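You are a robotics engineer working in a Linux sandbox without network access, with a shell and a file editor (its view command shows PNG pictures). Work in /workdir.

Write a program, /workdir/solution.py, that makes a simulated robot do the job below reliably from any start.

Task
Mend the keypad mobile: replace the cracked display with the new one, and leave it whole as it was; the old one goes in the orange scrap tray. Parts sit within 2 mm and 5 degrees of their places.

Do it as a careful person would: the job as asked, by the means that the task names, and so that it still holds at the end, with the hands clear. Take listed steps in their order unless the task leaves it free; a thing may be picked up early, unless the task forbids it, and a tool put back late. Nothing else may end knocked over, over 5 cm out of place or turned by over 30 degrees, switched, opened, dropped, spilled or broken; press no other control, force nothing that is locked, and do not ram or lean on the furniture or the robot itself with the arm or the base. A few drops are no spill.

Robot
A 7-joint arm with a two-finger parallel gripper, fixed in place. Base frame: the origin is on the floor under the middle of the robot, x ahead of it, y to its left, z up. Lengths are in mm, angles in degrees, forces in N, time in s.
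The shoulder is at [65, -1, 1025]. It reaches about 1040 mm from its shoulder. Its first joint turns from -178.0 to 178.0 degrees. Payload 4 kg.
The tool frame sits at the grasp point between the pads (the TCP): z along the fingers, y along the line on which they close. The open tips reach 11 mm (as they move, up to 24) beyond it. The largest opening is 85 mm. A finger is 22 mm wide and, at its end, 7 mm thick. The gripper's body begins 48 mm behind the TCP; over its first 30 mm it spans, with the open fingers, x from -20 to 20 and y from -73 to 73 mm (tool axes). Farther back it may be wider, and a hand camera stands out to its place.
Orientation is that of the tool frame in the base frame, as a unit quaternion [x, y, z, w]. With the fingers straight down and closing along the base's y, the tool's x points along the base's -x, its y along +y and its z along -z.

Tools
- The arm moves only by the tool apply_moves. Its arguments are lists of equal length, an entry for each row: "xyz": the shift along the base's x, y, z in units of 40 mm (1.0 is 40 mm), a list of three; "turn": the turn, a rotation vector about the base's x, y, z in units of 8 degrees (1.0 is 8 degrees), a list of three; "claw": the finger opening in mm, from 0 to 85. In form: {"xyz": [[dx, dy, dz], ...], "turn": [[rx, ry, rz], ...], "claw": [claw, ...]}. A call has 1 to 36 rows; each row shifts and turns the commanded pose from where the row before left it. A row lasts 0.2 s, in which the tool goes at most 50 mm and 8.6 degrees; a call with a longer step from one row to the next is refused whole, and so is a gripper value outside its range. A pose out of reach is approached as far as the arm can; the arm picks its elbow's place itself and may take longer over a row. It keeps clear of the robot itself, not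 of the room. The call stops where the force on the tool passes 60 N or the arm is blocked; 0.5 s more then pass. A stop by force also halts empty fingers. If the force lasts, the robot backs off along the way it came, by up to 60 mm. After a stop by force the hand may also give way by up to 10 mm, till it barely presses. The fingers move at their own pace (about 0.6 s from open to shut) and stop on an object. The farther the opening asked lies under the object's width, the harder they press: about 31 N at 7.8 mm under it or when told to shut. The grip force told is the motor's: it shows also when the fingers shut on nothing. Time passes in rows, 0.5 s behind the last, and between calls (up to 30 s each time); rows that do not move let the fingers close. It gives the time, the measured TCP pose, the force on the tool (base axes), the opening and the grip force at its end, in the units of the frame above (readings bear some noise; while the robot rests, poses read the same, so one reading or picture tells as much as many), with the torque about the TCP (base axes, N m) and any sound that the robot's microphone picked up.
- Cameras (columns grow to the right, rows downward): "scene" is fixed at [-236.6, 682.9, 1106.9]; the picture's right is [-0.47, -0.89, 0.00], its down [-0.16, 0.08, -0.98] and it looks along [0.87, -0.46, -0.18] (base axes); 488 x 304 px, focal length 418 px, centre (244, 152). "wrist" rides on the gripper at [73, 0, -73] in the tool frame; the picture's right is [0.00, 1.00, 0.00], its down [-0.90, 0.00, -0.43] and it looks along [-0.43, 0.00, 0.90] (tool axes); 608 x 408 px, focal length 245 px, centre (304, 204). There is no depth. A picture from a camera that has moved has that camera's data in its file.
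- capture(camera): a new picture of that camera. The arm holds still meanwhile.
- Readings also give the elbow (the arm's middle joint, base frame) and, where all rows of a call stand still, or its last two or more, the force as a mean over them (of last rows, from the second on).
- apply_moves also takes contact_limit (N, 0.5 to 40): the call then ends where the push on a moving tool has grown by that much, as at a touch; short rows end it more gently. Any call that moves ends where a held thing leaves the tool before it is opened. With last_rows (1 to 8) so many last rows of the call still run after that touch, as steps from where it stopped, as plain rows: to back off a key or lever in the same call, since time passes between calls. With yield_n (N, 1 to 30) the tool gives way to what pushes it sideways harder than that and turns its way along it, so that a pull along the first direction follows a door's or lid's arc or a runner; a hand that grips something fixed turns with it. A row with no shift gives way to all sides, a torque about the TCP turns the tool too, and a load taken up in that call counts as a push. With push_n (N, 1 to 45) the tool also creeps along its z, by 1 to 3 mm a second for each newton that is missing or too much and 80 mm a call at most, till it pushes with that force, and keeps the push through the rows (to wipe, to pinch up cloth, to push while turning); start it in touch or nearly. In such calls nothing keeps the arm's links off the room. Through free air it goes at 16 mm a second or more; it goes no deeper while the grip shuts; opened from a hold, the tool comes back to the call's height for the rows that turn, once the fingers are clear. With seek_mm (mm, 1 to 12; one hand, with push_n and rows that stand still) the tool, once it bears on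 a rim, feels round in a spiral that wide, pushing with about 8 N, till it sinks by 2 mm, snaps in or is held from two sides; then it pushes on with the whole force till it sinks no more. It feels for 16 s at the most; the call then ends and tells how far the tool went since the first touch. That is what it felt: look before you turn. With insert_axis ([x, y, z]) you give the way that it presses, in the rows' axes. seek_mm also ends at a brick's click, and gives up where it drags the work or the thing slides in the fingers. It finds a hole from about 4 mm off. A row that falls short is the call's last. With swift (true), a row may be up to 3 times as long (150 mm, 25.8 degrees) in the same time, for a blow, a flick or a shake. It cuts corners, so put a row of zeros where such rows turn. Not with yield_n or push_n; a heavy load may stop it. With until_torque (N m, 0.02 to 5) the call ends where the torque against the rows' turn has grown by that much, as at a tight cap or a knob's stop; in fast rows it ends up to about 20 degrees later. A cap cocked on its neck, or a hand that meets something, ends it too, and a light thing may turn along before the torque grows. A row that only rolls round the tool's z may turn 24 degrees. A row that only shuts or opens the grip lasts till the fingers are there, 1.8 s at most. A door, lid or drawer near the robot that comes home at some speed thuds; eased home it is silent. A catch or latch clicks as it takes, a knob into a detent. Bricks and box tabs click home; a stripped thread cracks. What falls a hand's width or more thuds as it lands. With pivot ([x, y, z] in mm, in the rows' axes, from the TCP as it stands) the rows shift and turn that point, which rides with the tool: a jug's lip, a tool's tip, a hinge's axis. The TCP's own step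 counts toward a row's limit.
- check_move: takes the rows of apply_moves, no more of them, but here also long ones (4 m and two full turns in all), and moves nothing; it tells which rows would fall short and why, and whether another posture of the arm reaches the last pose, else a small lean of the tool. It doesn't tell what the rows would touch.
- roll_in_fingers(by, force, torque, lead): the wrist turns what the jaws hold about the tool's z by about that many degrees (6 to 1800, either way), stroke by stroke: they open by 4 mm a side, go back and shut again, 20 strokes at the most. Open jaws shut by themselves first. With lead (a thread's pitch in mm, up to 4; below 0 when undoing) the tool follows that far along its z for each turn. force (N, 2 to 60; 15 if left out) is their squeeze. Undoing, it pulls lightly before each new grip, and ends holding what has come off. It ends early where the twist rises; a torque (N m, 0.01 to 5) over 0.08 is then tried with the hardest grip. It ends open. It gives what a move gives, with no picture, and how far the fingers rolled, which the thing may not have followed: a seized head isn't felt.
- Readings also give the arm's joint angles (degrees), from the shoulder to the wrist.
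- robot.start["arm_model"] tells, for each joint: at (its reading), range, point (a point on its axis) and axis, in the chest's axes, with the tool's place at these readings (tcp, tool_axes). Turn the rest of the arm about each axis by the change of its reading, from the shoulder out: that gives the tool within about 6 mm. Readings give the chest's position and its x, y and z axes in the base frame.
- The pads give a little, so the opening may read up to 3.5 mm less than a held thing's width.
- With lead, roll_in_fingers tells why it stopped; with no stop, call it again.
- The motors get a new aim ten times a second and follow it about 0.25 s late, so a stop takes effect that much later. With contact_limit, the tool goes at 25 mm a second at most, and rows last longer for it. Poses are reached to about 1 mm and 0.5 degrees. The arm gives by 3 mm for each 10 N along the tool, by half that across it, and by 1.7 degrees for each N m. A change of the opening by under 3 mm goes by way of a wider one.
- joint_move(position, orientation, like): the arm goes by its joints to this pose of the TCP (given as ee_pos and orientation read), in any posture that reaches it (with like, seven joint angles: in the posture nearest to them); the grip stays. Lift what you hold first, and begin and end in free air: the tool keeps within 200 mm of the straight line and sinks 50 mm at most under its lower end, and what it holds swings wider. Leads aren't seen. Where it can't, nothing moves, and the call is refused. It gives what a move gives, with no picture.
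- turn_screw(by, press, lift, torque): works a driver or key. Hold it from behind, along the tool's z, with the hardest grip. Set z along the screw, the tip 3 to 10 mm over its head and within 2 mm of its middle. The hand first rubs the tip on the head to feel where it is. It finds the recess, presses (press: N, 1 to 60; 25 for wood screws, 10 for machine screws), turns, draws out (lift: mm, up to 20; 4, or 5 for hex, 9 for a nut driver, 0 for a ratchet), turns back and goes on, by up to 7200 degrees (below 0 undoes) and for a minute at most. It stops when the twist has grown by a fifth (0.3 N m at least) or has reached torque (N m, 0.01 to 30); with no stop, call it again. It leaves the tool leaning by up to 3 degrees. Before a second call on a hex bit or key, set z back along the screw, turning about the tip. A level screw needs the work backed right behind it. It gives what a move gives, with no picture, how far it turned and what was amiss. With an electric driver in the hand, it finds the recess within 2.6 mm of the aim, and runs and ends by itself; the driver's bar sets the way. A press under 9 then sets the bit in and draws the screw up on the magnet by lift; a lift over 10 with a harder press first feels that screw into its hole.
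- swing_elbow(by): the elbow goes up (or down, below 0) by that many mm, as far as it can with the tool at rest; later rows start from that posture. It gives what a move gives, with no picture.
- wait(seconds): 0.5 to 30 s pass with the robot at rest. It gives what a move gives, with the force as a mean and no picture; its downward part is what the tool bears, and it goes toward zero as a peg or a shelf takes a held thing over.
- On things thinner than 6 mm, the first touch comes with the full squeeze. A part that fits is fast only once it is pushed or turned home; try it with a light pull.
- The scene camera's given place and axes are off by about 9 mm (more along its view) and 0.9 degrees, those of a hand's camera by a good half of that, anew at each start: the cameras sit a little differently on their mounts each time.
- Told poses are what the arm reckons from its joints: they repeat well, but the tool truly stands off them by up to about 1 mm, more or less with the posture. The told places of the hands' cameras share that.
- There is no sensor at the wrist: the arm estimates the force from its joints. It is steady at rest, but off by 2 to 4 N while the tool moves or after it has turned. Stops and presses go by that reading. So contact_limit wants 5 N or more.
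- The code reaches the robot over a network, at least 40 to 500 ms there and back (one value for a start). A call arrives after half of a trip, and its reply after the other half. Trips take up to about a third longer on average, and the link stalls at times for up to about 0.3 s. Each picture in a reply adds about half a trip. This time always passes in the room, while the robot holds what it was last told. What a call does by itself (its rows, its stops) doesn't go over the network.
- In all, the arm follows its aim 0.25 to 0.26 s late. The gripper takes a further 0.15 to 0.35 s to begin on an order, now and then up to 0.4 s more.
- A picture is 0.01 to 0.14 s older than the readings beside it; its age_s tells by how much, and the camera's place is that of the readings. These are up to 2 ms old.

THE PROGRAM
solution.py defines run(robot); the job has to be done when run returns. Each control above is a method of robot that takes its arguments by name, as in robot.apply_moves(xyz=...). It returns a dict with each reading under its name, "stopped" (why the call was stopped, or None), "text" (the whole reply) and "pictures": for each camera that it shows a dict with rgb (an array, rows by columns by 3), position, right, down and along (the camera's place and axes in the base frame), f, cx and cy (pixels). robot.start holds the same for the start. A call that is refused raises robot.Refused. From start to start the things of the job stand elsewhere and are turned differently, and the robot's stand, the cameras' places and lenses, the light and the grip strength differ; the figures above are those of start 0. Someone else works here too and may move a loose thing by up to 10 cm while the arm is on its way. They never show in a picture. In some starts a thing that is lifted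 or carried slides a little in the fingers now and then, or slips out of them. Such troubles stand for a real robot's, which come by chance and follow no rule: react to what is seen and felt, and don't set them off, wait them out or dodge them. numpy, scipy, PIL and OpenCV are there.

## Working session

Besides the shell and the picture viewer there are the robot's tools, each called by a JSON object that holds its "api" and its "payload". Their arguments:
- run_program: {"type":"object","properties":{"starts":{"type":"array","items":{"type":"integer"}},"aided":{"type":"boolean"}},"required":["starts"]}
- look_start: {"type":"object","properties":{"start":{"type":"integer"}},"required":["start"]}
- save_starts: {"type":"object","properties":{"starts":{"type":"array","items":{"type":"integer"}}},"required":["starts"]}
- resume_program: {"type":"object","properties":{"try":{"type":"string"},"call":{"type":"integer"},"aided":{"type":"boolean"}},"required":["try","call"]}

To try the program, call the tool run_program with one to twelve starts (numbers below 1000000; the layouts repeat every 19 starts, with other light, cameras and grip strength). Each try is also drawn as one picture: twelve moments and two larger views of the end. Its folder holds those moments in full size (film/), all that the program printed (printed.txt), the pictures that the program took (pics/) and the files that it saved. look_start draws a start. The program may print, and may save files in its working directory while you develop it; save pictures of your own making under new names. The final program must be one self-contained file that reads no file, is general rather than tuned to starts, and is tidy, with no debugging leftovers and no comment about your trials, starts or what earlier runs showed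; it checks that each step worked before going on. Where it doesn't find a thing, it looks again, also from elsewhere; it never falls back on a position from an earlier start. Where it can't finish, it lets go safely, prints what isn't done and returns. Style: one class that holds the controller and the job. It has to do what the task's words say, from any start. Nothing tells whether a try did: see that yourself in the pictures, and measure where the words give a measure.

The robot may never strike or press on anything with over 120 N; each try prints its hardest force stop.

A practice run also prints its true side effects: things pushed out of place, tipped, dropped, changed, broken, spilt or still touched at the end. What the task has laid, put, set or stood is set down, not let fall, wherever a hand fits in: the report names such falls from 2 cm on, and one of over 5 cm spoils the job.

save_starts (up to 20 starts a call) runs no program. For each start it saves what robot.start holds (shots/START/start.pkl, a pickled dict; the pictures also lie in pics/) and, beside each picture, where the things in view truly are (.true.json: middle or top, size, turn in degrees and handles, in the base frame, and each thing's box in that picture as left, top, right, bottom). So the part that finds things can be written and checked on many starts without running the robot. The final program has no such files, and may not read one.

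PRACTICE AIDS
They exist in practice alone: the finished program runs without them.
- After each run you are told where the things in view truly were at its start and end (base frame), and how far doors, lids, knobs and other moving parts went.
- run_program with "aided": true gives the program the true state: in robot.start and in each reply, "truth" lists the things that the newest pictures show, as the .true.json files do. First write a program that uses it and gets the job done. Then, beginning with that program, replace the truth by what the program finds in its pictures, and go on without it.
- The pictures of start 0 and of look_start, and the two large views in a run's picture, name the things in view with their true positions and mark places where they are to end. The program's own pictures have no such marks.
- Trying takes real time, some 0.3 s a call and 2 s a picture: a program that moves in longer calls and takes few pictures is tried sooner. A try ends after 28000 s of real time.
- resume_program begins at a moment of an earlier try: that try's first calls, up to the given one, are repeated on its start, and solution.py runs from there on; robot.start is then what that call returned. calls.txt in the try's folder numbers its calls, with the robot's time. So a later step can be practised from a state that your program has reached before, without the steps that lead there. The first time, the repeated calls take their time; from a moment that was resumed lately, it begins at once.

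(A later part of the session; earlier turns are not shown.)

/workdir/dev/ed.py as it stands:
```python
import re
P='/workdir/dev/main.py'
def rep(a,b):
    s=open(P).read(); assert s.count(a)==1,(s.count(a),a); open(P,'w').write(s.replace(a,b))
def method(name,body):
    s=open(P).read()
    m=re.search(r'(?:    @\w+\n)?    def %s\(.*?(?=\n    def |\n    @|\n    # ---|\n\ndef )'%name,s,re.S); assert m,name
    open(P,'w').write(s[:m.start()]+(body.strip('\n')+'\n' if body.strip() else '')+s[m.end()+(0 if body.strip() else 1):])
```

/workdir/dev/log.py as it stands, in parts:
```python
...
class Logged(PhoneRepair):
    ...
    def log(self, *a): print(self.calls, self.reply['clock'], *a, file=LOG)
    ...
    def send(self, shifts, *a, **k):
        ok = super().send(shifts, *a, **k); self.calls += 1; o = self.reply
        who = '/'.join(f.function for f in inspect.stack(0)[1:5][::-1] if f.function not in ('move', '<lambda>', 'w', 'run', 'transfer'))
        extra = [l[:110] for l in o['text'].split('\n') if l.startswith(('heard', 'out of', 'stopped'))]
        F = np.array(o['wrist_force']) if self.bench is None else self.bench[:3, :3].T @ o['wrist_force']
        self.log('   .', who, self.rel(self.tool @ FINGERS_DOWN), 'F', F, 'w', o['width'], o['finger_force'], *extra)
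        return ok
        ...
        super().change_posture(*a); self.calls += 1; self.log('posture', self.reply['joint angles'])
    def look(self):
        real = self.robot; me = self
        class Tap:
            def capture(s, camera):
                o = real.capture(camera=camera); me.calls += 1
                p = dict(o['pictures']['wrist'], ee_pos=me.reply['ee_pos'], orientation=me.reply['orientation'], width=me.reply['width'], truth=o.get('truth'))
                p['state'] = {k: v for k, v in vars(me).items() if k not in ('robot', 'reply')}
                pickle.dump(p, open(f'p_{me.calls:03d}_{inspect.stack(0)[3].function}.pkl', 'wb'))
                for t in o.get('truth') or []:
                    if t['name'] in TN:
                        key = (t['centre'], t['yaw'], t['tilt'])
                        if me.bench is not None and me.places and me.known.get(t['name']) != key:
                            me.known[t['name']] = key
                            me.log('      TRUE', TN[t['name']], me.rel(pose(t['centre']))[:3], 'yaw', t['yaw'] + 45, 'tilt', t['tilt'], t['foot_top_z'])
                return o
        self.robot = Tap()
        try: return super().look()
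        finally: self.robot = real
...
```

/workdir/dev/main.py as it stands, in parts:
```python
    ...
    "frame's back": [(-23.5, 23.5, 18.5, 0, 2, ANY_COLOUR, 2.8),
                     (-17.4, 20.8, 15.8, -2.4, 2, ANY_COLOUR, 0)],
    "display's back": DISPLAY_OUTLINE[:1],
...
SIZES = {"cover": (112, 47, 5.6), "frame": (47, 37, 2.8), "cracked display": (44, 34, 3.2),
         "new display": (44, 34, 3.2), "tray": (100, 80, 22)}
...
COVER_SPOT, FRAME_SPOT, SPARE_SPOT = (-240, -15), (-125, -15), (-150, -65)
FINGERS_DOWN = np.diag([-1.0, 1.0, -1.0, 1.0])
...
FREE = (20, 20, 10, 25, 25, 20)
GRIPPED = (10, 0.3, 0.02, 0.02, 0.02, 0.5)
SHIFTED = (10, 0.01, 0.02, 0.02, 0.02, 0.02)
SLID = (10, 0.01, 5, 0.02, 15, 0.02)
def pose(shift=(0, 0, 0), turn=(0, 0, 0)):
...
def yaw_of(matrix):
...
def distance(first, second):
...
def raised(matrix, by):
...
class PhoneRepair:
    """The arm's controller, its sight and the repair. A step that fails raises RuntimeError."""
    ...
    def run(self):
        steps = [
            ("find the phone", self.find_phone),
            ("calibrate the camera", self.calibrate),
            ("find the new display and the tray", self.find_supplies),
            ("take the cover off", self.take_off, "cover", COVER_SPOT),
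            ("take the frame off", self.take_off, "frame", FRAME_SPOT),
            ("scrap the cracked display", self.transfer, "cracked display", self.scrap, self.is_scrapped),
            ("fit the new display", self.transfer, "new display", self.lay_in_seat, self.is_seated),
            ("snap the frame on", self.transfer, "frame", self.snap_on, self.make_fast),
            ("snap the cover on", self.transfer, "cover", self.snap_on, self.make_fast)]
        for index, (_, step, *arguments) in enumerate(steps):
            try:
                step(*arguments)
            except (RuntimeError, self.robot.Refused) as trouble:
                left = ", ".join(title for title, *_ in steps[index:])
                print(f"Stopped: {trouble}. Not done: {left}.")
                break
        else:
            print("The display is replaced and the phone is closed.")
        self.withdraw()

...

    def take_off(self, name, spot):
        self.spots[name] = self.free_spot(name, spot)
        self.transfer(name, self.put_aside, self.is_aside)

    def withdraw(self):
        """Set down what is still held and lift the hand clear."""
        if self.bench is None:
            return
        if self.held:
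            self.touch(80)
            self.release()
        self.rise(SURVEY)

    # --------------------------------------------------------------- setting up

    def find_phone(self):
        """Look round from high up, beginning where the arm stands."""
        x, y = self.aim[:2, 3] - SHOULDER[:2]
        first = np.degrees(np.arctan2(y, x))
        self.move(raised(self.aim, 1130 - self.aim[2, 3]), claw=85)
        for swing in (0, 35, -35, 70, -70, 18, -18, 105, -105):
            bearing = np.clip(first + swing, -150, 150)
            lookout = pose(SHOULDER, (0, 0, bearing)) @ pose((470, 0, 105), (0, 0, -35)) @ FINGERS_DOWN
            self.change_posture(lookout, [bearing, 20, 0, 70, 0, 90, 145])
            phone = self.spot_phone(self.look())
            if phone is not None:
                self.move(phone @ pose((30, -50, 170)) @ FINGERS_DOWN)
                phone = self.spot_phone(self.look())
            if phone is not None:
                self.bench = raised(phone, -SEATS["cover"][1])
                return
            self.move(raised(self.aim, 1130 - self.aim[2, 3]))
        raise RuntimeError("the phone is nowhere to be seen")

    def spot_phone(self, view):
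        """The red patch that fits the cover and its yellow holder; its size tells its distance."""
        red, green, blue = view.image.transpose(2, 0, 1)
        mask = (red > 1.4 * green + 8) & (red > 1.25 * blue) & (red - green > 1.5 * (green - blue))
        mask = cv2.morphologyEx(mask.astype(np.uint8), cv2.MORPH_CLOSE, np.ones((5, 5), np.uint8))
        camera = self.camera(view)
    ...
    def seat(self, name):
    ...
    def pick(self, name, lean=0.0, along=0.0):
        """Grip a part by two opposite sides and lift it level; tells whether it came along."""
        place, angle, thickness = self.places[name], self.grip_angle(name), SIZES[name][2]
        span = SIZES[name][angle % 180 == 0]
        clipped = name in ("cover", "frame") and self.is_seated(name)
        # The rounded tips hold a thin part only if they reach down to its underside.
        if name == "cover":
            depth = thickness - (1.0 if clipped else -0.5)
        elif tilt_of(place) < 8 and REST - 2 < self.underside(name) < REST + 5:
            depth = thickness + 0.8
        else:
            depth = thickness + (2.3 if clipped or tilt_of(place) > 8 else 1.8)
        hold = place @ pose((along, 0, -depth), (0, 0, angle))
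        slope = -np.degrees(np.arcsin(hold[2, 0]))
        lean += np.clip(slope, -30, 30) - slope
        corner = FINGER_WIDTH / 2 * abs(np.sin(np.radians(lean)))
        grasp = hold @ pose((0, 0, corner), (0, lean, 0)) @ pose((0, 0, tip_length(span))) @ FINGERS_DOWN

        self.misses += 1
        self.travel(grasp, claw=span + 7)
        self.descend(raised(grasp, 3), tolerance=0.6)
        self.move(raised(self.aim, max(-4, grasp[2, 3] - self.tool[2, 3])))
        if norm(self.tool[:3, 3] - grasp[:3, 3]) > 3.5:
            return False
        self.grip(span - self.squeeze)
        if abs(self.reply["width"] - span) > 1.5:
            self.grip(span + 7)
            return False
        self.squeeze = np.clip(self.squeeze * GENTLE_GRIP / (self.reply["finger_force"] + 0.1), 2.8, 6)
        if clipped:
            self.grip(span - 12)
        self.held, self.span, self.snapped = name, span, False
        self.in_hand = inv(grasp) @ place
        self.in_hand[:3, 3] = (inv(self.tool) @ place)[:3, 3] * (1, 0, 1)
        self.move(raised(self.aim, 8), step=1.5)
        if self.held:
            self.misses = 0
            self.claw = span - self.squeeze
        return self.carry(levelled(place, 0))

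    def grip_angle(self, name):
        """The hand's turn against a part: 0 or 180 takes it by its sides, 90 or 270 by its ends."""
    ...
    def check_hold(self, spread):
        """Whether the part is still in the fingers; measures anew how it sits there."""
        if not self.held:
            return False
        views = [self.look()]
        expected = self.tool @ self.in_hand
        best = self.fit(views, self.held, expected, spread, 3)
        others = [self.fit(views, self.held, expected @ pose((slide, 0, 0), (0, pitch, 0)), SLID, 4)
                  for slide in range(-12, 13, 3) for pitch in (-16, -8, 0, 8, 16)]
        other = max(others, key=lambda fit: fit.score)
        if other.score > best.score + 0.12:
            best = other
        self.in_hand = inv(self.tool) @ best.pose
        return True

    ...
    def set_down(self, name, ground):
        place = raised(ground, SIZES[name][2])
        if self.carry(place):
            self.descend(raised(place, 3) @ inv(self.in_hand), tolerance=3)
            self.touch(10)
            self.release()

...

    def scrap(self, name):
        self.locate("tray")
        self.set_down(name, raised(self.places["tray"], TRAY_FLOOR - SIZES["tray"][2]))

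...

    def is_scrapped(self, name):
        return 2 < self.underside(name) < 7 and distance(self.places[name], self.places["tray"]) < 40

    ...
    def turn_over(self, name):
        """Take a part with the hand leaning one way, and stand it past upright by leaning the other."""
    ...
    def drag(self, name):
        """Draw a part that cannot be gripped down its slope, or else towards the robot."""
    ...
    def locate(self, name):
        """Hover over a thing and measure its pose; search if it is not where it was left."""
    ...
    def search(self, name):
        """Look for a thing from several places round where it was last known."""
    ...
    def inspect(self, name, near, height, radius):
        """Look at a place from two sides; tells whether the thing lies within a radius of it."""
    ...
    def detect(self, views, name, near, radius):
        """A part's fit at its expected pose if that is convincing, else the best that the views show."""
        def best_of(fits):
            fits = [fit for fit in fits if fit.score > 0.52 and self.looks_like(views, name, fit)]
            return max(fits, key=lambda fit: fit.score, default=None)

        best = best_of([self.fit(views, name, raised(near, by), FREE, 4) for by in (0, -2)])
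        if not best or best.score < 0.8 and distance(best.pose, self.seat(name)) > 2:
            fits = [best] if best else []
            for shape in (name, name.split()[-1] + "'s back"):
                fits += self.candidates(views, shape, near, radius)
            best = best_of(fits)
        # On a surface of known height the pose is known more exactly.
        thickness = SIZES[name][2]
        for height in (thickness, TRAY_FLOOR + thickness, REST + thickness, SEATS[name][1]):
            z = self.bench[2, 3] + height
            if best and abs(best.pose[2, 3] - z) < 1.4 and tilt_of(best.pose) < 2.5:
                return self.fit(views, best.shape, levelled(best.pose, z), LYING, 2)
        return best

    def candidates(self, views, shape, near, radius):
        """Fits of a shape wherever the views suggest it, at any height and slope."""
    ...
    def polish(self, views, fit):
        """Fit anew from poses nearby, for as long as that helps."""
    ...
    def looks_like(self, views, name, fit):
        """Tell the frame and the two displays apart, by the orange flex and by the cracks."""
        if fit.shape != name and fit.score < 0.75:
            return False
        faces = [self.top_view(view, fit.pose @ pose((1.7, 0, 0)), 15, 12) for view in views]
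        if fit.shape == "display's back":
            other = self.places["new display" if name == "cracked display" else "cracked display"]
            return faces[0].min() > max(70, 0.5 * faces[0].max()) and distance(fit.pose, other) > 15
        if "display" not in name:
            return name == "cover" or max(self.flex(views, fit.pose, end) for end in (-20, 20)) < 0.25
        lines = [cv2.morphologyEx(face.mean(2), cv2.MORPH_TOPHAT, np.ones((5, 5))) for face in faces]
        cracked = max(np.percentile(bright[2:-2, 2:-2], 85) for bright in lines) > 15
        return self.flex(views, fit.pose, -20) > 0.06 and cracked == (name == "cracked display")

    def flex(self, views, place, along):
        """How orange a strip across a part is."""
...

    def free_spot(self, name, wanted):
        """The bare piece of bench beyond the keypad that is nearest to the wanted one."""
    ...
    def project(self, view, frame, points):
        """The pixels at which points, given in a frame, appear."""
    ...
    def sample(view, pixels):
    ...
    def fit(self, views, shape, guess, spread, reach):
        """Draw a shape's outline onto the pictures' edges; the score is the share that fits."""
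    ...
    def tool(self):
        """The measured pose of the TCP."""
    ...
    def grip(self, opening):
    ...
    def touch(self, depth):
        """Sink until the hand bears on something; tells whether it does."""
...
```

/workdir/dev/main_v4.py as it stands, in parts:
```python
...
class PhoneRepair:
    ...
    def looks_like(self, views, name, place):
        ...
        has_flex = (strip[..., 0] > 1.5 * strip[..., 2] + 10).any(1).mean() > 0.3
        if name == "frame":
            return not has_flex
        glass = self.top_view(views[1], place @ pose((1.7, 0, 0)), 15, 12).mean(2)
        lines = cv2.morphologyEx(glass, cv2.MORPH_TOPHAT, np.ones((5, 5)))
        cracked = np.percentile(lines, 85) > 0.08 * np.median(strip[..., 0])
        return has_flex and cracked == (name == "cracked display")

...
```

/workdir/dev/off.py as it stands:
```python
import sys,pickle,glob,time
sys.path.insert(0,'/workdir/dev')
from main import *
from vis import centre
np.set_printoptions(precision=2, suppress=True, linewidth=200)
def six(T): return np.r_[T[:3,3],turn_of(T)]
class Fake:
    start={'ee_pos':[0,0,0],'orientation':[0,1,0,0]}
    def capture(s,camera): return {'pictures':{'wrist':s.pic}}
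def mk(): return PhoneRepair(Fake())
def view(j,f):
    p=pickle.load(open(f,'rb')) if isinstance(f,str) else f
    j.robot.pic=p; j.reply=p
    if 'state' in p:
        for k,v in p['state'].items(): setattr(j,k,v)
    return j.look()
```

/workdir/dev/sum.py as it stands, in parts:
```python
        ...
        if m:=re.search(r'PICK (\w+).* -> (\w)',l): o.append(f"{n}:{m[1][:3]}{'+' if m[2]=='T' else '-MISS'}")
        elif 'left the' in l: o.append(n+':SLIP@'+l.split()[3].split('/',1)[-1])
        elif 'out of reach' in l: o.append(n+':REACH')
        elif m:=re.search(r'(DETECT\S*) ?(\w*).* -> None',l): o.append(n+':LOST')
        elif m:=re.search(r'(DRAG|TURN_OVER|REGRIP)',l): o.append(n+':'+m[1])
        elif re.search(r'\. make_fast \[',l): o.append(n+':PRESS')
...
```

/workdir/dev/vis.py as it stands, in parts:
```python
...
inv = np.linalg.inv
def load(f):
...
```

View /tmp/m.png

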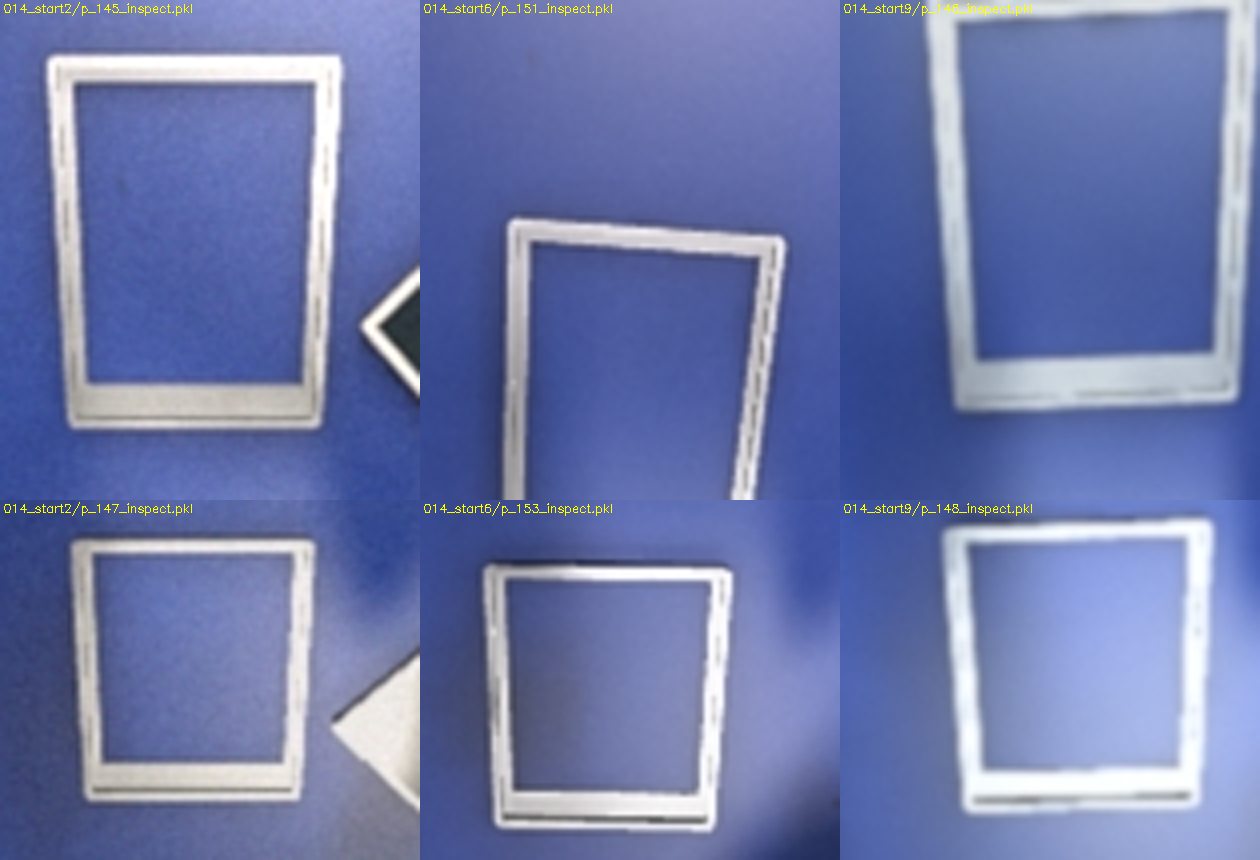

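```bash
cd /workdir/dev; python3 - <<'E'
from ed import *
rep('(-17.4, 20.8, 15.8, -2.4, 2,','(-17.4, 20.8, 15.8, -1.3, 2,')
rep('''    def flex(self, views''','''    def groove(self, view, place):
        """How dark the line is that the skirt of an overturned frame draws along one of its bars."""
        depths = []
        for yaw, edge in ((0, 23.5), (90, 18.5), (180, 23.5), (270, 18.5)):
            x, y = np.meshgrid(np.arange(edge - 4.5, edge + 1, 0.25), np.arange(-12, 13))
            pixels = self.project(view, place @ pose(turn=(0, 0, yaw)), np.dstack([x, y, 0 * x]))
            profile = self.sample(view, pixels).min(2).mean(0)
            banks = np.minimum(np.maximum.accumulate(profile), np.maximum.accumulate(profile[::-1])[::-1])
            depths.append((banks - profile).max() / (profile.max() + 1))
        return max(depths)

    def flex(self, views''')
E
cat > t9.py <<'E'
from off import *
j=mk()
R={0:[],180:[]}
for r in sorted(glob.glob('../runs/01[3-9]*')+glob.glob('../runs/0[2-9]*')):
    fs=sorted(glob.glob(r+'/p_*inspect.pkl'))
    for a,b in zip(fs[::2],fs[1::2]):
        p=pickle.load(open(b,'rb'))
        ts=[t for t in p['truth'] or [] if t['name']=='steel screen frame' and norm(np.array(t['centre'][:2])-p['ee_pos'][:2])<22 and t['foot_top_z'][1]<805]
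        if not ts or p['ee_pos'][2]>900: continue
        vs=[view(j,a),view(j,p)]; t=ts[0]
        T=pose((*t['centre'][:2],j.bench[2,3]+2.8),(0,0,t['yaw']))
        R[t['tilt']].append([j.groove(v,j.fit(vs,s,T,FREE,4).pose) for s in ('frame',"frame's back") for v in vs])
for k,v in R.items():
    v=np.array(v); print(k,len(v)); print(v if k else np.sort(v,0)[-3:])
E
python3 t9.py; ls ../runs/012_start8/*.pkl | tail -30 | xargs -n1 basename | tr '\n' ' '; grep "TRUE frame" ../runs/012_start8/log.txt | head -8
```

```text
0 43
[[0.02 0.03 0.02 0.03]
 [0.03 0.03 0.02 0.04]
 [0.03 0.03 0.03 0.04]]
180 3
[[0.15 0.25 0.15 0.25]
 [0.17 0.3  0.17 0.3 ]
 [0.04 0.1  0.04 0.1 ]]
p_396_inspect.pkl p_398_inspect.pkl p_412_check_hold.pkl p_414_check_hold.pkl p_431_inspect.pkl p_433_inspect.pkl p_442_inspect.pkl p_444_inspect.pkl p_458_check_hold.pkl p_460_check_hold.pkl p_480_inspect.pkl p_482_inspect.pkl p_495_inspect.pkl p_497_inspect.pkl p_509_inspect.pkl p_511_inspect.pkl p_520_inspect.pkl p_522_inspect.pkl p_535_inspect.pkl p_537_inspect.pkl p_545_inspect.pkl p_547_inspect.pkl p_558_inspect.pkl p_560_inspect.pkl p_569_inspect.pkl p_571_inspect.pkl p_585_inspect.pkl p_587_inspect.pkl p_595_inspect.pkl p_597_inspect.pkl 51 66.7       TRUE frame [26.6  0.3 28.2] yaw 0.0 tilt 0 [825.0, 828.0]
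80 103.7       TRUE frame [25.9  1.0 44.2] yaw 0.0 tilt 0 [841.0, 844.0]
82 107.5       TRUE frame [-159.9  -86.3    2.2] yaw -8.0 tilt 180 [800.0, 803.0]
110 145.9       TRUE frame [-159.9  -86.3   41.2] yaw -9.0 tilt 180 [839.0, 842.0]
112 148.8       TRUE frame [-217.2  -65.9   42.2] yaw 0.0 tilt 178 [839.0, 844.0]
192 247.2       TRUE frame [-218.6  -65.9   42.2] yaw -2.0 tilt 179 [839.0, 843.0]
194 251.2       TRUE frame [25.2  0.3 42.2] yaw 0.0 tilt 179 [839.0, 842.0]
212 278.3       TRUE frame [25.9  2.4 30.2] yaw 0.0 tilt 180 [827.0, 830.0]
```

```bash
cd /workdir/dev; cat > t10.py <<'E'
from off import *
j=mk()
TN={'steel screen frame': 'frame', 'new display': 'new display','red front cover':'cover'}
for r in sorted(glob.glob('../runs/01[36-9]*')+glob.glob('../runs/0[2-9]*')):
    for a in sorted(glob.glob(r+'/p_*check_hold.pkl')):
        p=pickle.load(open(a,'rb')); vs=[view(j,p)]
        t=[t for t in p['truth'] or [] if TN.get(t['name'])==j.held]
        if not t: continue
        t=t[0]; E=j.tool@j.in_hand; n=j.held
        b=j.fit(vs,n,E,SHIFTED,3); g=j.fit(vs,n,E,GRIPPED,3)
        o=max([j.fit(vs,n,E@pose((s,0,0),(0,q,0)),SLID,4) for s in range(-12,13,3) for q in (-16,-8,0,8,16)],key=lambda f:f.score)
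        d=(inv(E)@pose(t['centre']))[:3,3]+(0,0,SIZES[n][2]/2)
        if o.score>b.score+0.06 or norm(d[[0,2]])>1.8 or t['tilt']>2 or b.score<0.6:
            print(a[8:-15].ljust(18),n[:5],'true',d.round(1),t['tilt'],'| %.2f %.2f %.2f'%(b.score,g.score,o.score),six(inv(E)@g.pose)[[0,1,5]].round(1),six(inv(E)@o.pose)[[0,2,4]].round(1))
E
python3 t10.py; cd ..;  python3 dev/mont.py /tmp/m.png 2 4 225,180,385,330 runs/016_start19/p_139* runs/016_start19/p_141*
```

```text
013_start11/p_049  cover true [ 0.3 -0.1  0.2] 0 | 0.54 0.85 0.59 [-0.1  0.4 -0.2] [-0.5  0.9  0.5]
013_start11/p_051  cover true [ 0.2 -0.9  1.3] 0 | 0.55 0.90 0.55 [ 0.3 -0.4 -0.1] [ 0.2  0.1 -0.2]
013_start11/p_079  frame true [0.2 0.6 0.6] 0 | 0.70 0.72 0.77 [ 0.6  0.  -0.1] [-0.2  0.6 -1.1]
013_start11/p_130  new d true [0.3 0.4 0.7] 1 | 0.82 0.83 0.91 [0.2 0.1 0. ] [ 0.2  0.2 -1. ]
013_start11/p_188  cover true [ 0.3 -0.2 -0.1] 1 | 0.55 0.72 0.72 [ 0.3 -0.2  0.3] [ 0.6 -1.4  0.9]
013_start12/p_051  cover true [0.3 0.2 0.6] 0 | 0.36 0.92 0.54 [ 0.6  0.6 -0. ] [ 1.5 -1.8 -1.5]
013_start13/p_053  cover true [0.7 0.2 0.3] 0 | 0.38 0.86 0.54 [ 0.2  0.5 -0. ] [-0.7  1.6  0.8]
013_start13/p_083  frame true [-0.5  0.6 -0. ] 0 | 0.48 0.79 0.63 [-0.1  0.5  0.1] [-4.  -1.6 19.4]
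013_start14/p_049  cover true [0.2 0.3 0.9] 0 | 0.51 0.88 0.57 [-0.2  0.4 -0.2] [-0.8  1.3  0.8]
013_start14/p_051  cover true [-0.5 -1.6  0.4] 0 | 0.45 0.89 0.56 [-1.  -0.5  0.2] [ 0.  -2.  -1.1]
013_start14/p_080  frame true [ 0.4 -0.4  0.8] 0 | 0.52 0.75 0.64 [0.6 0.5 0.1] [ 1.5 -1.9 -2.7]
013_start14/p_171  frame true [ 0.9 -0.2 -0.2] 0 | 0.64 0.84 0.71 [0.2 0.3 0.3] [ 0.4 -0.6 -1.4]
013_start14/p_173  frame true [ 0.6 -1.5  0.3] 1 | 0.48 0.80 0.66 [ 0.4 -0.8  0.1] [-3.5  5.6  3.4]
013_start14/p_214  frame true [ 0.8 -0.4  0.8] 1 | 0.53 0.70 0.68 [0.7 0.3 0.5] [-5.9 -0.2  8.7]
013_start15/p_050  cover true [ 0.5 -0.2 -0.9] 2 | 0.34 0.69 0.47 [ 0.3 -0.6 -0.2] [ 1.1 -3.1  0.4]
013_start15/p_080  frame true [0.6 0.  0.6] 0 | 0.46 0.71 0.63 [ 0.3 -0.5 -0.1] [ 2.1 -3.1 -3.6]
013_start15/p_140  new d true [0.7 0.1 0.8] 1 | 0.56 0.83 0.70 [ 0.  -0.5 -0. ] [ 1.9 -2.6 -3.3]
013_start15/p_225  cover true [ 0.4 -0.4  0.3] 0 | 0.27 0.91 0.53 [ 0.2 -0.8  0.4] [ 1.5 -3.  -2.1]
013_start16/p_050  cover true [0.8 0.1 1.6] 0 | 0.42 0.85 0.55 [0.4 0.5 0. ] [-0.5  2.2  0.8]
013_start16/p_052  cover true [-0.  -0.6 -0.2] 1 | 0.28 0.85 0.53 [-0.6 -0.8  0.1] [ 0.6 -2.6 -1.2]
013_start16/p_081  frame true [-0.5 -0.4  0.6] 0 | 0.70 0.75 0.79 [ 0.2 -0.1 -0.2] [-0.7  0.5 -1.3]
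013_start16/p_139  new d true [ 0.2 -0.6  0.9] 1 | 0.62 0.88 0.71 [-0.8 -0.4 -0.2] [ 0.3 -1.7 -1.3]
013_start16/p_180  frame true [ 0.7 -0.1  0.3] 0 | 0.80 0.81 0.88 [ 0.2 -0.  -0.2] [-0.3  0.2 -1.2]
013_start16/p_207  cover true [0.6 0.3 0.8] 0 | 0.59 0.91 0.61 [ 0.3  0.3 -0.6] [-0.7  1.4  2.4]
013_start16/p_209  cover true [ 0.7 -0.3 -0.3] 0 | 0.45 0.89 0.57 [ 0.4 -0.5 -0. ] [ 1.2 -1.5 -0.9]
013_start19/p_052  cover true [-0.9  0.5  1.6] 0 | 0.91 0.90 0.93 [-0.2 -0.  -0. ] [-0.6  0.7  0.1]
013_start19/p_138  new d true [1.1 0.4 0. ] 0 | 0.80 0.80 0.91 [-0.  -0.   0.2] [ 0.2 -0.1 -1.2]
013_start19/p_166  frame true [0.  0.9 0.8] 0 | 0.74 0.79 0.83 [-0.1  0.1 -0. ] [-0.4  0.  -1.2]
013_start19/p_168  frame true [0.8 0.9 1.2] 1 | 0.65 0.58 0.82 [ 0.5 -0.1  0.2] [ 0.3  0.7 -0.5]
013_start19/p_198  cover true [1.3 0.3 1.6] 0 | 0.81 0.81 0.92 [ 0.8 -0.  -0. ] [ 0.6  0.7 -0.2]
013_start2/p_086   frame true [0.6 0.1 0.1] 0 | 0.72 0.72 0.79 [ 0.5 -0.1 -0.1] [-0.2  0.6 -0.8]
013_start2/p_173   frame true [ 0.8  0.8 -0.4] 1 | 0.58 0.71 0.67 [0.6 0.4 0.3] [-4.1  1.2 18.3]
013_start2/p_201   cover true [ 1.1 -0.3  0.8] 0 | 0.83 0.83 0.89 [ 0.8  0.  -0. ] [ 0.7  0.2 -0.5]
013_start20/p_051  cover true [0.3 0.5 0.6] 0 | 0.78 0.79 0.86 [ 0.4 -0.  -0.1] [ 0.3  0.3 -0.3]
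013_start20/p_053  cover true [-0.1  0.3  0.2] 0 | 0.72 0.81 0.78 [-0.4 -0.1  0. ] [-0.5 -0.   0.7]
013_start20/p_081  frame true [0.4 0.8 0.3] 0 | 0.66 0.67 0.74 [ 0.7 -0.   0.2] [ 0.4 -0.1 -1.4]
013_start20/p_140  new d true [0.5 0.1 0.5] 1 | 0.59 0.87 0.67 [ 0.2 -0.4 -0.3] [-0.9  1.6  0.4]
013_start20/p_198  cover true [ 0.9 -0.   0.5] 0 | 0.76 0.81 0.84 [ 0.9 -0.1 -0.1] [ 0.8  0.2 -0.4]
013_start8/p_051   cover true [ 0.  -0.2  2.1] 0 | 0.82 0.92 0.83 [-0.2  0.2  0. ] [-0.2  0.   0.1]
013_start8/p_082   frame true [0.8 0.4 2.1] 1 | 0.49 0.90 0.66 [ 0.4  0.5 -0. ] [-1.9  3.3  2.2]
013_start8/p_140   new d true [-0.1  0.4  1.8] 1 | 0.87 0.87 0.87 [ 0.4 -0.   0.1] [0.1 0.4 0. ]
013_start8/p_165   frame true [ 0.2 -0.   1.5] 0 | 0.44 0.85 0.68 [-0.1  0.7 -0.1] [-2.5  3.3  1.7]
013_start8/p_167   frame true [ 0.8 -0.4  2.3] 1 | 0.54 0.78 0.68 [ 1.1 -0.5  0. ] [ 2.3 -2.1 -2.6]
013_start8/p_192   cover true [0.5 1.  2.4] 0 | 0.66 0.92 0.68 [ 0.3  0.2 -0. ] [0.1 0.4 0.1]
016_start13/p_167  new d true [0.6 0.7 0.5] 0 | 0.51 0.91 0.78 [0.7 0.6 0.1] [ 4.2 -4.9 -4.2]
016_start13/p_193  frame true [ 0.7  0.2 -0.4] 0 | 0.59 0.83 0.63 [0.1 0.4 0.2] [-0.4  0.7 -0.2]
016_start13/p_195  frame true [ 1.7 -0.2  0.7] 0 | 0.76 0.76 0.84 [ 1.4 -0.  -0. ] [ 0.8  0.2 -1.2]
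016_start14/p_168  frame true [ 0.2  0.1 -0. ] 0 | 0.58 0.66 0.67 [0.7 0.3 0.1] [ 0.9 -0.9 -2.1]
016_start14/p_207  cover true [ 1.9 -0.3 -0. ] 0 | 0.90 0.91 0.91 [ 1.1  0.  -0. ] [0.8 0.4 0.2]
016_start19/p_139  new d true [1.4 0.5 0.9] 1 | 0.77 0.82 0.87 [ 0.7 -0.1  0. ] [ 0.7  0.3 -1. ]
016_start19/p_141  new d true [0.4 1.5 1.1] 1 | 0.49 0.81 0.75 [0.5 0.6 0.1] [ 3.4 -3.8 -4.2]
016_start19/p_168  new d true [-3.   1.3  1.4] 1 | 0.50 0.59 0.79 [-1.6  0.2  0.1] [-3.8  0.5 -1.7]
016_start19/p_196  frame true [0.  0.7 0.7] 1 | 0.79 0.80 0.87 [ 0.5 -0.   0.1] [ 0.1  0.1 -1.1]
016_start19/p_198  frame true [-0.3  0.7  1. ] 1 | 0.72 0.76 0.78 [ 0.  -0.1 -0. ] [-0.6  0.3 -1.1]
016_start19/p_236  cover true [1.2 1.1 1.3] 0 | 0.45 0.89 0.54 [ 0.4  0.4 -0.1] [ 1.  -1.3 -1.3]
016_start21/p_133  new d true [ 0.2 -0.8  0.1] 0 | 0.52 0.81 0.77 [ 0.2 -0.6 -0. ] [ 4.1 -4.7 -4.3]
016_start21/p_207  cover true [-1.   0.5  0.6] 0 | 0.80 0.80 0.88 [-0.3 -0.   0. ] [-0.2 -0.1 -0.6]
016_start22/p_135  new d true [0.1 0.3 0.9] 0 | 0.75 0.83 0.83 [0.5 0.2 0.1] [ 0.2  0.4 -0.9]
016_start22/p_137  new d true [-1.4 -0.4  1. ] 0 | 0.70 0.70 0.84 [-0.4 -0.   0.1] [-0.6  0.8 -1.5]
016_start22/p_165  frame true [-1.7  0.   0.1] 0 | 0.49 0.73 0.61 [-0.3  0.4  0.1] [-5.6 -1.6  1. ]
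016_start22/p_167  frame true [0.2 0.1 0.5] 0 | 0.52 0.59 0.69 [ 0.6 -0.2  0.1] [ 0.2  1.2 -1.3]
016_start22/p_206  cover true [-0.6 -0.5  1.5] 0 | 0.72 0.78 0.82 [-0.3  0.1 -0.2] [-0.5  0.8 -0.4]
016_start22/p_208  cover true [-0.4  0.6  1.1] 0 | 0.50 0.74 0.61 [ 0.4  0.3 -0. ] [ 0.3  0.6 -0.8]
016_start23/p_167  frame true [-0.7 -0.3 -0. ] 1 | 0.48 0.83 0.61 [-0.2  0.4  0. ] [ 0.9 -1.7 -2.2]
016_start24/p_209  cover true [ 0.2 -0.2  0.2] 0 | 0.68 0.90 0.75 [-0.   0.3 -0. ] [ 0.5 -1.1 -0.3]
016_start8/p_171   frame true [-0.6  0.4 -7.7] 0 | 0.35 0.36 0.56 [-0.2 -0.1 -0. ] [-2.3 -6.4 -4. ]
016_start8/p_203   cover true [ 0.8 -0.1  1.6] 0 | 0.74 0.92 0.75 [ 0.2  0.1 -0.3] [ 0.3 -0.1 -0.1]
016_start8/p_205   cover true [0.1 0.1 1.3] 0 | 0.44 0.92 0.55 [-0.7  0.4 -0.1] [-1.   0.7  0.7]
```

View /tmp/m.png

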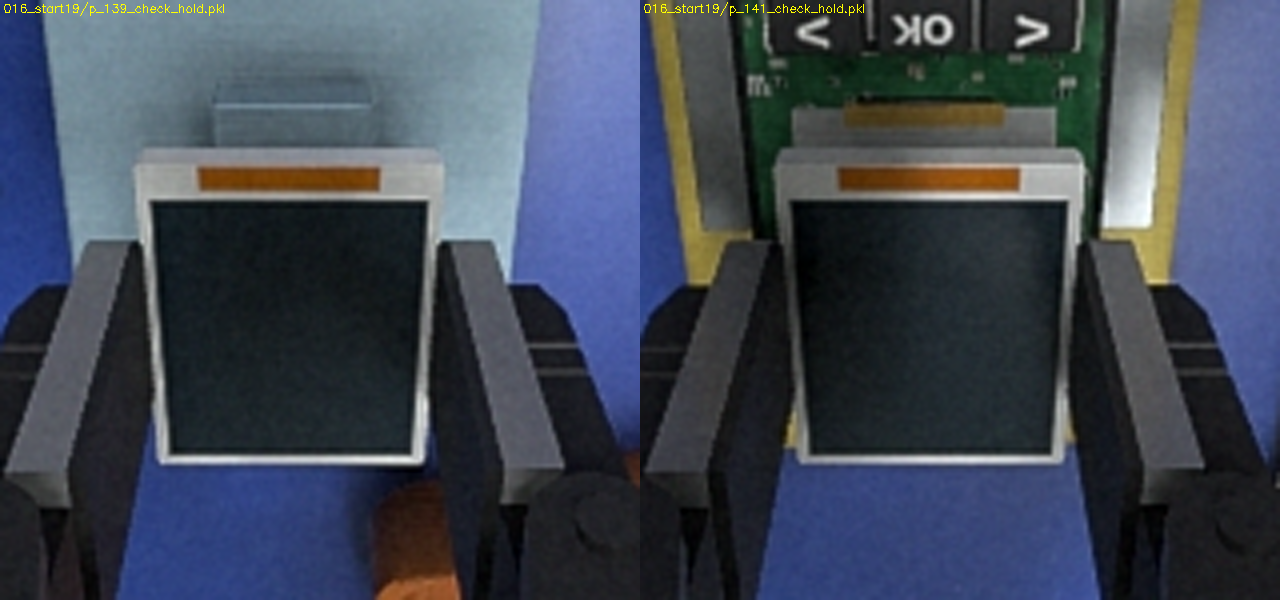

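```bash
cd /workdir/dev; cat > t11.py <<'E'
from off import *
j=mk()
s=pickle.load(open('../shots/0/start.pkl','rb')); print(s.keys(), {k:v for k,v in s['pictures']['wrist'].items() if k!='rgb'}, s['orientation'])
for r in ('016_start19','016_start8'):
    M=[]
    for a in sorted(glob.glob('../runs/'+r+'/p_*.pkl')):
        v=view(j,a); M.append(inv(j.tool)@v.told)
    m=np.array([six(x) for x in M]); print(np.median(m,0),m.std(0),abs(m-np.median(m,0)).max(0))
E
python3 t11.py; grep -n capture ../runs/016_start19/calls.txt | head -3
```

```text
dict_keys(['stopped', 'text', 'clock', 'ee_pos', 'orientation', 'wrist_force', 'wrist_torque', 'width', 'finger_force', 'joint angles', 'elbow', 'chest position', 'chest axes', 'pictures', 'arm_model']) {'position': array([  82.5,  412.9, 1113.3]), 'right': array([-0.,  1.,  0.]), 'down': array([ 0.9 , -0.  ,  0.43]), 'along': array([ 0.43,  0.  , -0.9 ]), 'f': 244.9, 'cx': 304.0, 'cy': 204.0, 'age_s': 0.036} [0.0, 1.0, 0.0, 0.0]
[ 76.88   0.26 -81.89 -19.94 -19.97  88.34] [0.34 0.32 0.36 0.1  0.11 0.06] [0.91 1.   0.91 0.29 0.24 0.17]
[ 77.16   0.15 -81.87 -19.91 -19.96  88.43] [0.36 0.32 0.36 0.1  0.11 0.07] [1.   1.14 1.41 0.25 0.29 0.15]
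3:3 3.8 s capture
5:5 7.2 s capture
7:7 10.1 s capture
```

```bash
cd /workdir/dev; grep -h "left the" ../runs/01[2-6]*/log.txt | sed -E 's/ +/ /g; s/\[.*\] w/w/; s/; the comm.*//' | cut -c1-140; python3 - <<'E'
from ed import *
rep('''    def look(self):
''','''    def look(self):
        """Let the arm come to rest and take a picture."""
        self.send(np.zeros((1, 3)))
''')
rep('''        self.grip(span - self.squeeze)
''','''        gentle = span - self.squeeze
        self.grip(gentle)
''')
rep('''            self.claw = span - self.squeeze
''','''            self.claw = gentle
''')
rep('''        if not self.held:
            return False
        views = [self.look()]
''','''        views = [self.look()]
        if not self.held:
            return False
''')
rep('''            self.touch(10)
''','''            if self.held:
                self.touch(10)
''')
rep('''        if "display" not in name:
            return name == "cover" or max(self.flex(views, fit.pose, end) for end in (-20, 20)) < 0.25
''','''        if name == "frame":
            overturned = fit.pose[2, 3] < self.bench[2, 3] + 8 and self.groove(views[1], fit.pose) > 0.065
            flex = max(self.flex(views, fit.pose, end) for end in (-20, 20))
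            return flex < 0.25 and overturned == (fit.shape != name)
''')
rep('''        if fit.shape != name and fit.score < 0.75:
            return False
''','''        if name == "cover":
            return True
''')
rep('''return faces[0].min() > max(70, 0.5 * faces[0].max()) and distance(fit.pose, other) > 15''','''plain = faces[0].min() > max(70, 0.5 * faces[0].max())
            return plain and fit.score > 0.75 and distance(fit.pose, other) > 15''')
s=open('off.py').read().replace("def mk(): return PhoneRepair(Fake())","def mk():\n    j=PhoneRepair(Fake()); j.send=lambda *a,**k:True\n    return j"); open('off.py','w').write(s)
s=open('log.py').read().replace("        self.log('   .', who","        if not who.endswith('look') or extra: self.log('   .', who").replace("            def capture(s, camera):","            apply_moves = staticmethod(real.apply_moves)\n            def capture(s, camera):"); open('log.py','w').write(s)
E
cat > t12.py <<'E'
# prior fits at the seat, with and without polishing
from off import *
j=mk()
TN={'red front cover': 'cover', 'steel screen frame': 'frame', 'cracked display': 'cracked display', 'new display': 'new display'}
n=0
for r in sys.argv[1:]:
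    fs=sorted(glob.glob(r+'/p_*inspect.pkl'))
    for a,b in zip(fs[::2],fs[1::2]):
        p=pickle.load(open(b,'rb')); vs=[view(j,a),view(j,p)]
        if j.tool[2,3]>900 or j.held or abs(yaw_of(inv(j.bench)@j.tool@FINGERS_DOWN))>30: continue
        ts=[t for t in p['truth'] if t['name'] in TN and norm(np.array(t['centre'][:2])-j.tool[:2,3])<6 and t['foot_top_z'][0]>820]
        if not ts: continue
        t=max(ts,key=lambda t:(t['foot_top_z'][1],t['foot_top_z'][0])); name=TN[t['name']]
        near=j.places[name]; S=inv(j.seat(name))
        f=max([j.fit(vs,name,raised(near,by),FREE,4) for by in (0,-2)],key=lambda f:f.score); g=j.polish(vs,f); n+=1
        if g is not f: print(b[8:-12].ljust(18),name[:5],'true',(S@pose(t['centre']))[:2,3].round(1),t['foot_top_z'],t['tilt'],six(S@f.pose).round(1),'%.2f'%f.score,six(S@g.pose).round(1),'%.2f'%g.score)
print(n)
E
python3 t12.py ../runs/013* ../runs/016* | sed -E 's/ +/ /g; s/\[ /[/g'
```

```text
215 228.2 . pick/rise w 31.4 0.0 stopped in row 4: the held thing left the tool
242 304.9 . pick/grip w 29.7 0.1 stopped in row 2: the held thing left the tool
282 350.2 . pick/grip w 32.3 0.0 stopped in row 2: the held thing left the tool
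81 107.5 . set_down/carry/travel w 26.5 0.1 stopped in row 12: the held thing left the tool
581 746.3 . pick/grip w 33.5 0.5 stopped in row 2: the held thing left the tool
106 156.3 . locate/inspect/travel w 27.5 0.1 stopped in row 16: the held thing left the tool
110 116.6 . locate/inspect/travel w 29.5 0.0 stopped in row 12: the held thing left the tool
166 187.6 . pick/grip w 32.6 0.0 stopped in row 2: the held thing left the tool
188 200.0 . snap_on/release w 32.5 0.1 stopped in row 4: the held thing left the tool
93 111.5 . carry/travel/rise w 32.4 0.1 stopped in row 3: the held thing left the tool
143 167.2 . set_down/carry/travel w 33.7 0.1 stopped in row 1: the held thing left the tool
172 228.2 . snap_on/descend w 32.5 0.1 stopped in row 1: the held thing left the tool
013_start11/p_068 frame true [0.8 0.1] [825.0, 828.0] 0 [0.1 0. 0.8 0.3 -0. -0. ] 0.63 [0.1 3.1 0.6 0.4 -0.1 -0.1] 0.66
013_start12/p_184 frame true [-0.7 0.1] [825.0, 828.0] 0 [-0.1 -0.1 -0. -0.3 -0.9 -0. ] 0.78 [-0.1 -0.1 0.4 0. -2.7 0.1] 0.82
013_start14/p_233 frame true [0.8 -1.2] [825.0, 828.0] 0 [0.5 -0.9 -0.3 0.1 -1.7 -0.6] 0.60 [0.5 -0.8 -1.2 -1.3 1.9 -0.6] 0.63
013_start15/p_199 frame true [0.8 0.4] [827.0, 830.0] 0 [0.2 -0.3 1.9 0.9 -0.4 -0.2] 0.82 [0.2 -0.3 1.9 0.9 -1.3 -0.2] 0.84
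016_start14/p_098 crack true [0.9 -0.4] [824.0, 827.0] 0 [0.9 -0.2 -1.3 -0.2 -1.1 0. ] 0.67 [0.7 -0.4 0.8 -0.1 -7.6 -0.2] 0.72
016_start14/p_192 frame true [0.9 -0.4] [825.0, 828.0] 0 [-0.1 -0.4 0.8 1.2 -1. 0. ] 0.72 [-0.2 -0.4 1.3 0.7 -3.1 0.1] 0.76
016_start21/p_191 frame true [0.1 0.2] [825.0, 828.0] 0 [0.2 0.4 0.1 -0.2 -0.7 0.3] 0.67 [0.1 0.3 0.6 -1.3 -2. 0.1] 0.71
016_start22/p_180 frame true [-0.4 -0.3] [827.0, 830.0] 0 [0.2 0.2 2. -0.2 -0.6 -0.4] 0.66 [0.2 0.3 2.2 -0.9 -1.3 -0.4] 0.68
016_start24/p_180 frame true [0. -0.3] [827.0, 830.0] 0 [0.1 -0. 1.5 -4. 0.6 -0.1] 0.76 [0.2 -0.1 1.6 -1. -1.4 -0.1] 0.84
124
```

```bash
cd /workdir/dev; python3 - <<'E'
from ed import *
rep('''        if not best or best.score < 0.8 and distance(best.pose, self.seat(name)) > 2:
            fits = [best] if best else []
            for shape in (name, name.split()[-1] + "'s back"):
                fits += self.candidates(views, shape, near, radius)
            best = best_of(fits)
''','''        # The frame's edges are faint against a display.
        if not best or best.score < 0.8 and (name != "frame" or distance(best.pose, self.seat(name)) > 2):
            other = best_of(self.candidates(views, name, near, radius)
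                            + self.candidates(views, name.split()[-1] + "'s back", near, radius))
            if not best or other and other.score > best.score + 0.08:
                best = other
''')
rep('''            ("scrap the cracked display", self.transfer, "cracked display", self.scrap, self.is_scrapped),
            ("fit the new display", self.transfer, "new display", self.lay_in_seat, self.is_seated),
            ("snap the frame on", self.transfer, "frame", self.snap_on, self.make_fast),
            ("snap the cover on", self.transfer, "cover", self.snap_on, self.make_fast)]
''','''            ("scrap the cracked display", self.scrap_display),
            ("fit the new display", self.mount_display),
            ("snap the frame on", self.mount_frame),
            ("snap the cover on", self.mount_cover)]
''')
method('take_off','')
method('transfer','''
    def take_off(self, name, spot):
        self.spots[name] = self.free_spot(name, spot)
        self.transfer(name, self.put_aside, self.is_aside)

    def scrap_display(self):
        self.transfer("cracked display", self.put_in_tray, self.is_in_tray)

    def mount_display(self):
        self.transfer("new display", self.lay_in_seat, self.is_seated)

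    def mount_frame(self):
        self.transfer("frame", self.snap_on, self.make_fast, self.mount_display)

    def mount_cover(self):
        self.transfer("cover", self.snap_on, self.make_fast, self.mount_frame)

    def transfer(self, name, put, done, check_beneath=None):
        """Pick a part up wherever it lies and put it away, until it is seen in its place."""
        attempts = 0
        for _ in range(24):
            self.locate(name)
            if done(name):
                return
            if self.misses % 3 == 2 and distance(self.places[name], self.seat(name)) > 25:
                self.drag(name)
            elif self.overturned[name] and name != "cracked display":
                self.turn_over(name)
            elif self.grip_angle(name):
                self.lay_out(name)
            elif attempts >= 3 and check_beneath:
                if self.lay_out(name):
                    attempts = 0
                    check_beneath()
            elif self.pick(name):
                attempts += 1
                put(name)
        raise RuntimeError(f"the {name} could not be brought to its place")
''')
rep('def scrap(self','def put_in_tray(self'); rep('def is_scrapped(self','def is_in_tray(self')
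method('lay_out','''
    def lay_out(self, name, yaw=0):
        """Lay a part on the bare bench, as near to a yaw as the wrist allows; tells whether it was picked."""
        self.spots[name] = self.free_spot(name, SPARE_SPOT)
        angle = self.grip_angle(name)
        heading = np.clip((yaw + angle + 225) % 360 - 225, -150, 35)
        if not self.pick(name):
            return False
        self.set_down(name, self.spots[name] @ pose(turn=(0, 0, heading - angle)))
        return True
''')
E
sed -i 's/is_scrapped/is_in_tray/' log.py
cat > x2.py <<'E'

import random
class Job(Logged):
    dropped = set(); P = 1.0; rng = None; count = 0
    def transfer(self, *a):
        self.count += 1
        return super().transfer(*a)
    def send(self, shifts, turn=(0, 0, 0), **options):
        self.rng = self.rng or random.Random(int(self.robot.start['pictures']['wrist']['rgb'].sum()))
        far = norm(np.sum(shifts, 0)[:2])
        if self.held and far > 90 and self.count not in self.dropped:
            self.dropped = self.dropped | {self.count}
            if self.rng.random() < self.P:
                n = len(shifts); f = self.rng.uniform(0.08, 0.85)
                self.log('DROP', self.held, round(f * far), 'of', round(far))
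                s = np.array(shifts[0]); k = f * n; t = np.array(turn, float)
                w = [k / int(k + 1)] * int(k + 1) + [0] * 5
                c = [self.claw] * (len(w) - 6) + [self.span + 3] * 3 + [self.claw] * 3
                self.reply = self.robot.apply_moves(xyz=[(x * s / 40).tolist() for x in w], turn=[(x * t / 8).tolist() for x in w], claw=[float(x) for x in c]); self.calls += 1
                super().send([s] * min(3, int(n - k) + 1), t * 0)
                self.aim = self.tool
                return False
        return super().send(shifts, turn, **options)
E
python3 - <<'E'
s=open('sum.py').read()
s=s.replace("(DRAG|TURN_OVER|REGRIP)","(DRAG|TURN_OVER|LAY_OUT)").replace("        elif 'left the'","        elif m:=re.search(r'DROP (\\w+).* (\\d+) of',l): o.append(f'\\n   {n}:DROP-{m[1][:3]}@{m[2]}')\n        elif 'left the'")
open('sum.py','w').write(s)
E
cd .. && cat dev/main.py dev/log.py dev/x2.py > solution.py
```

```text
(no output)
```

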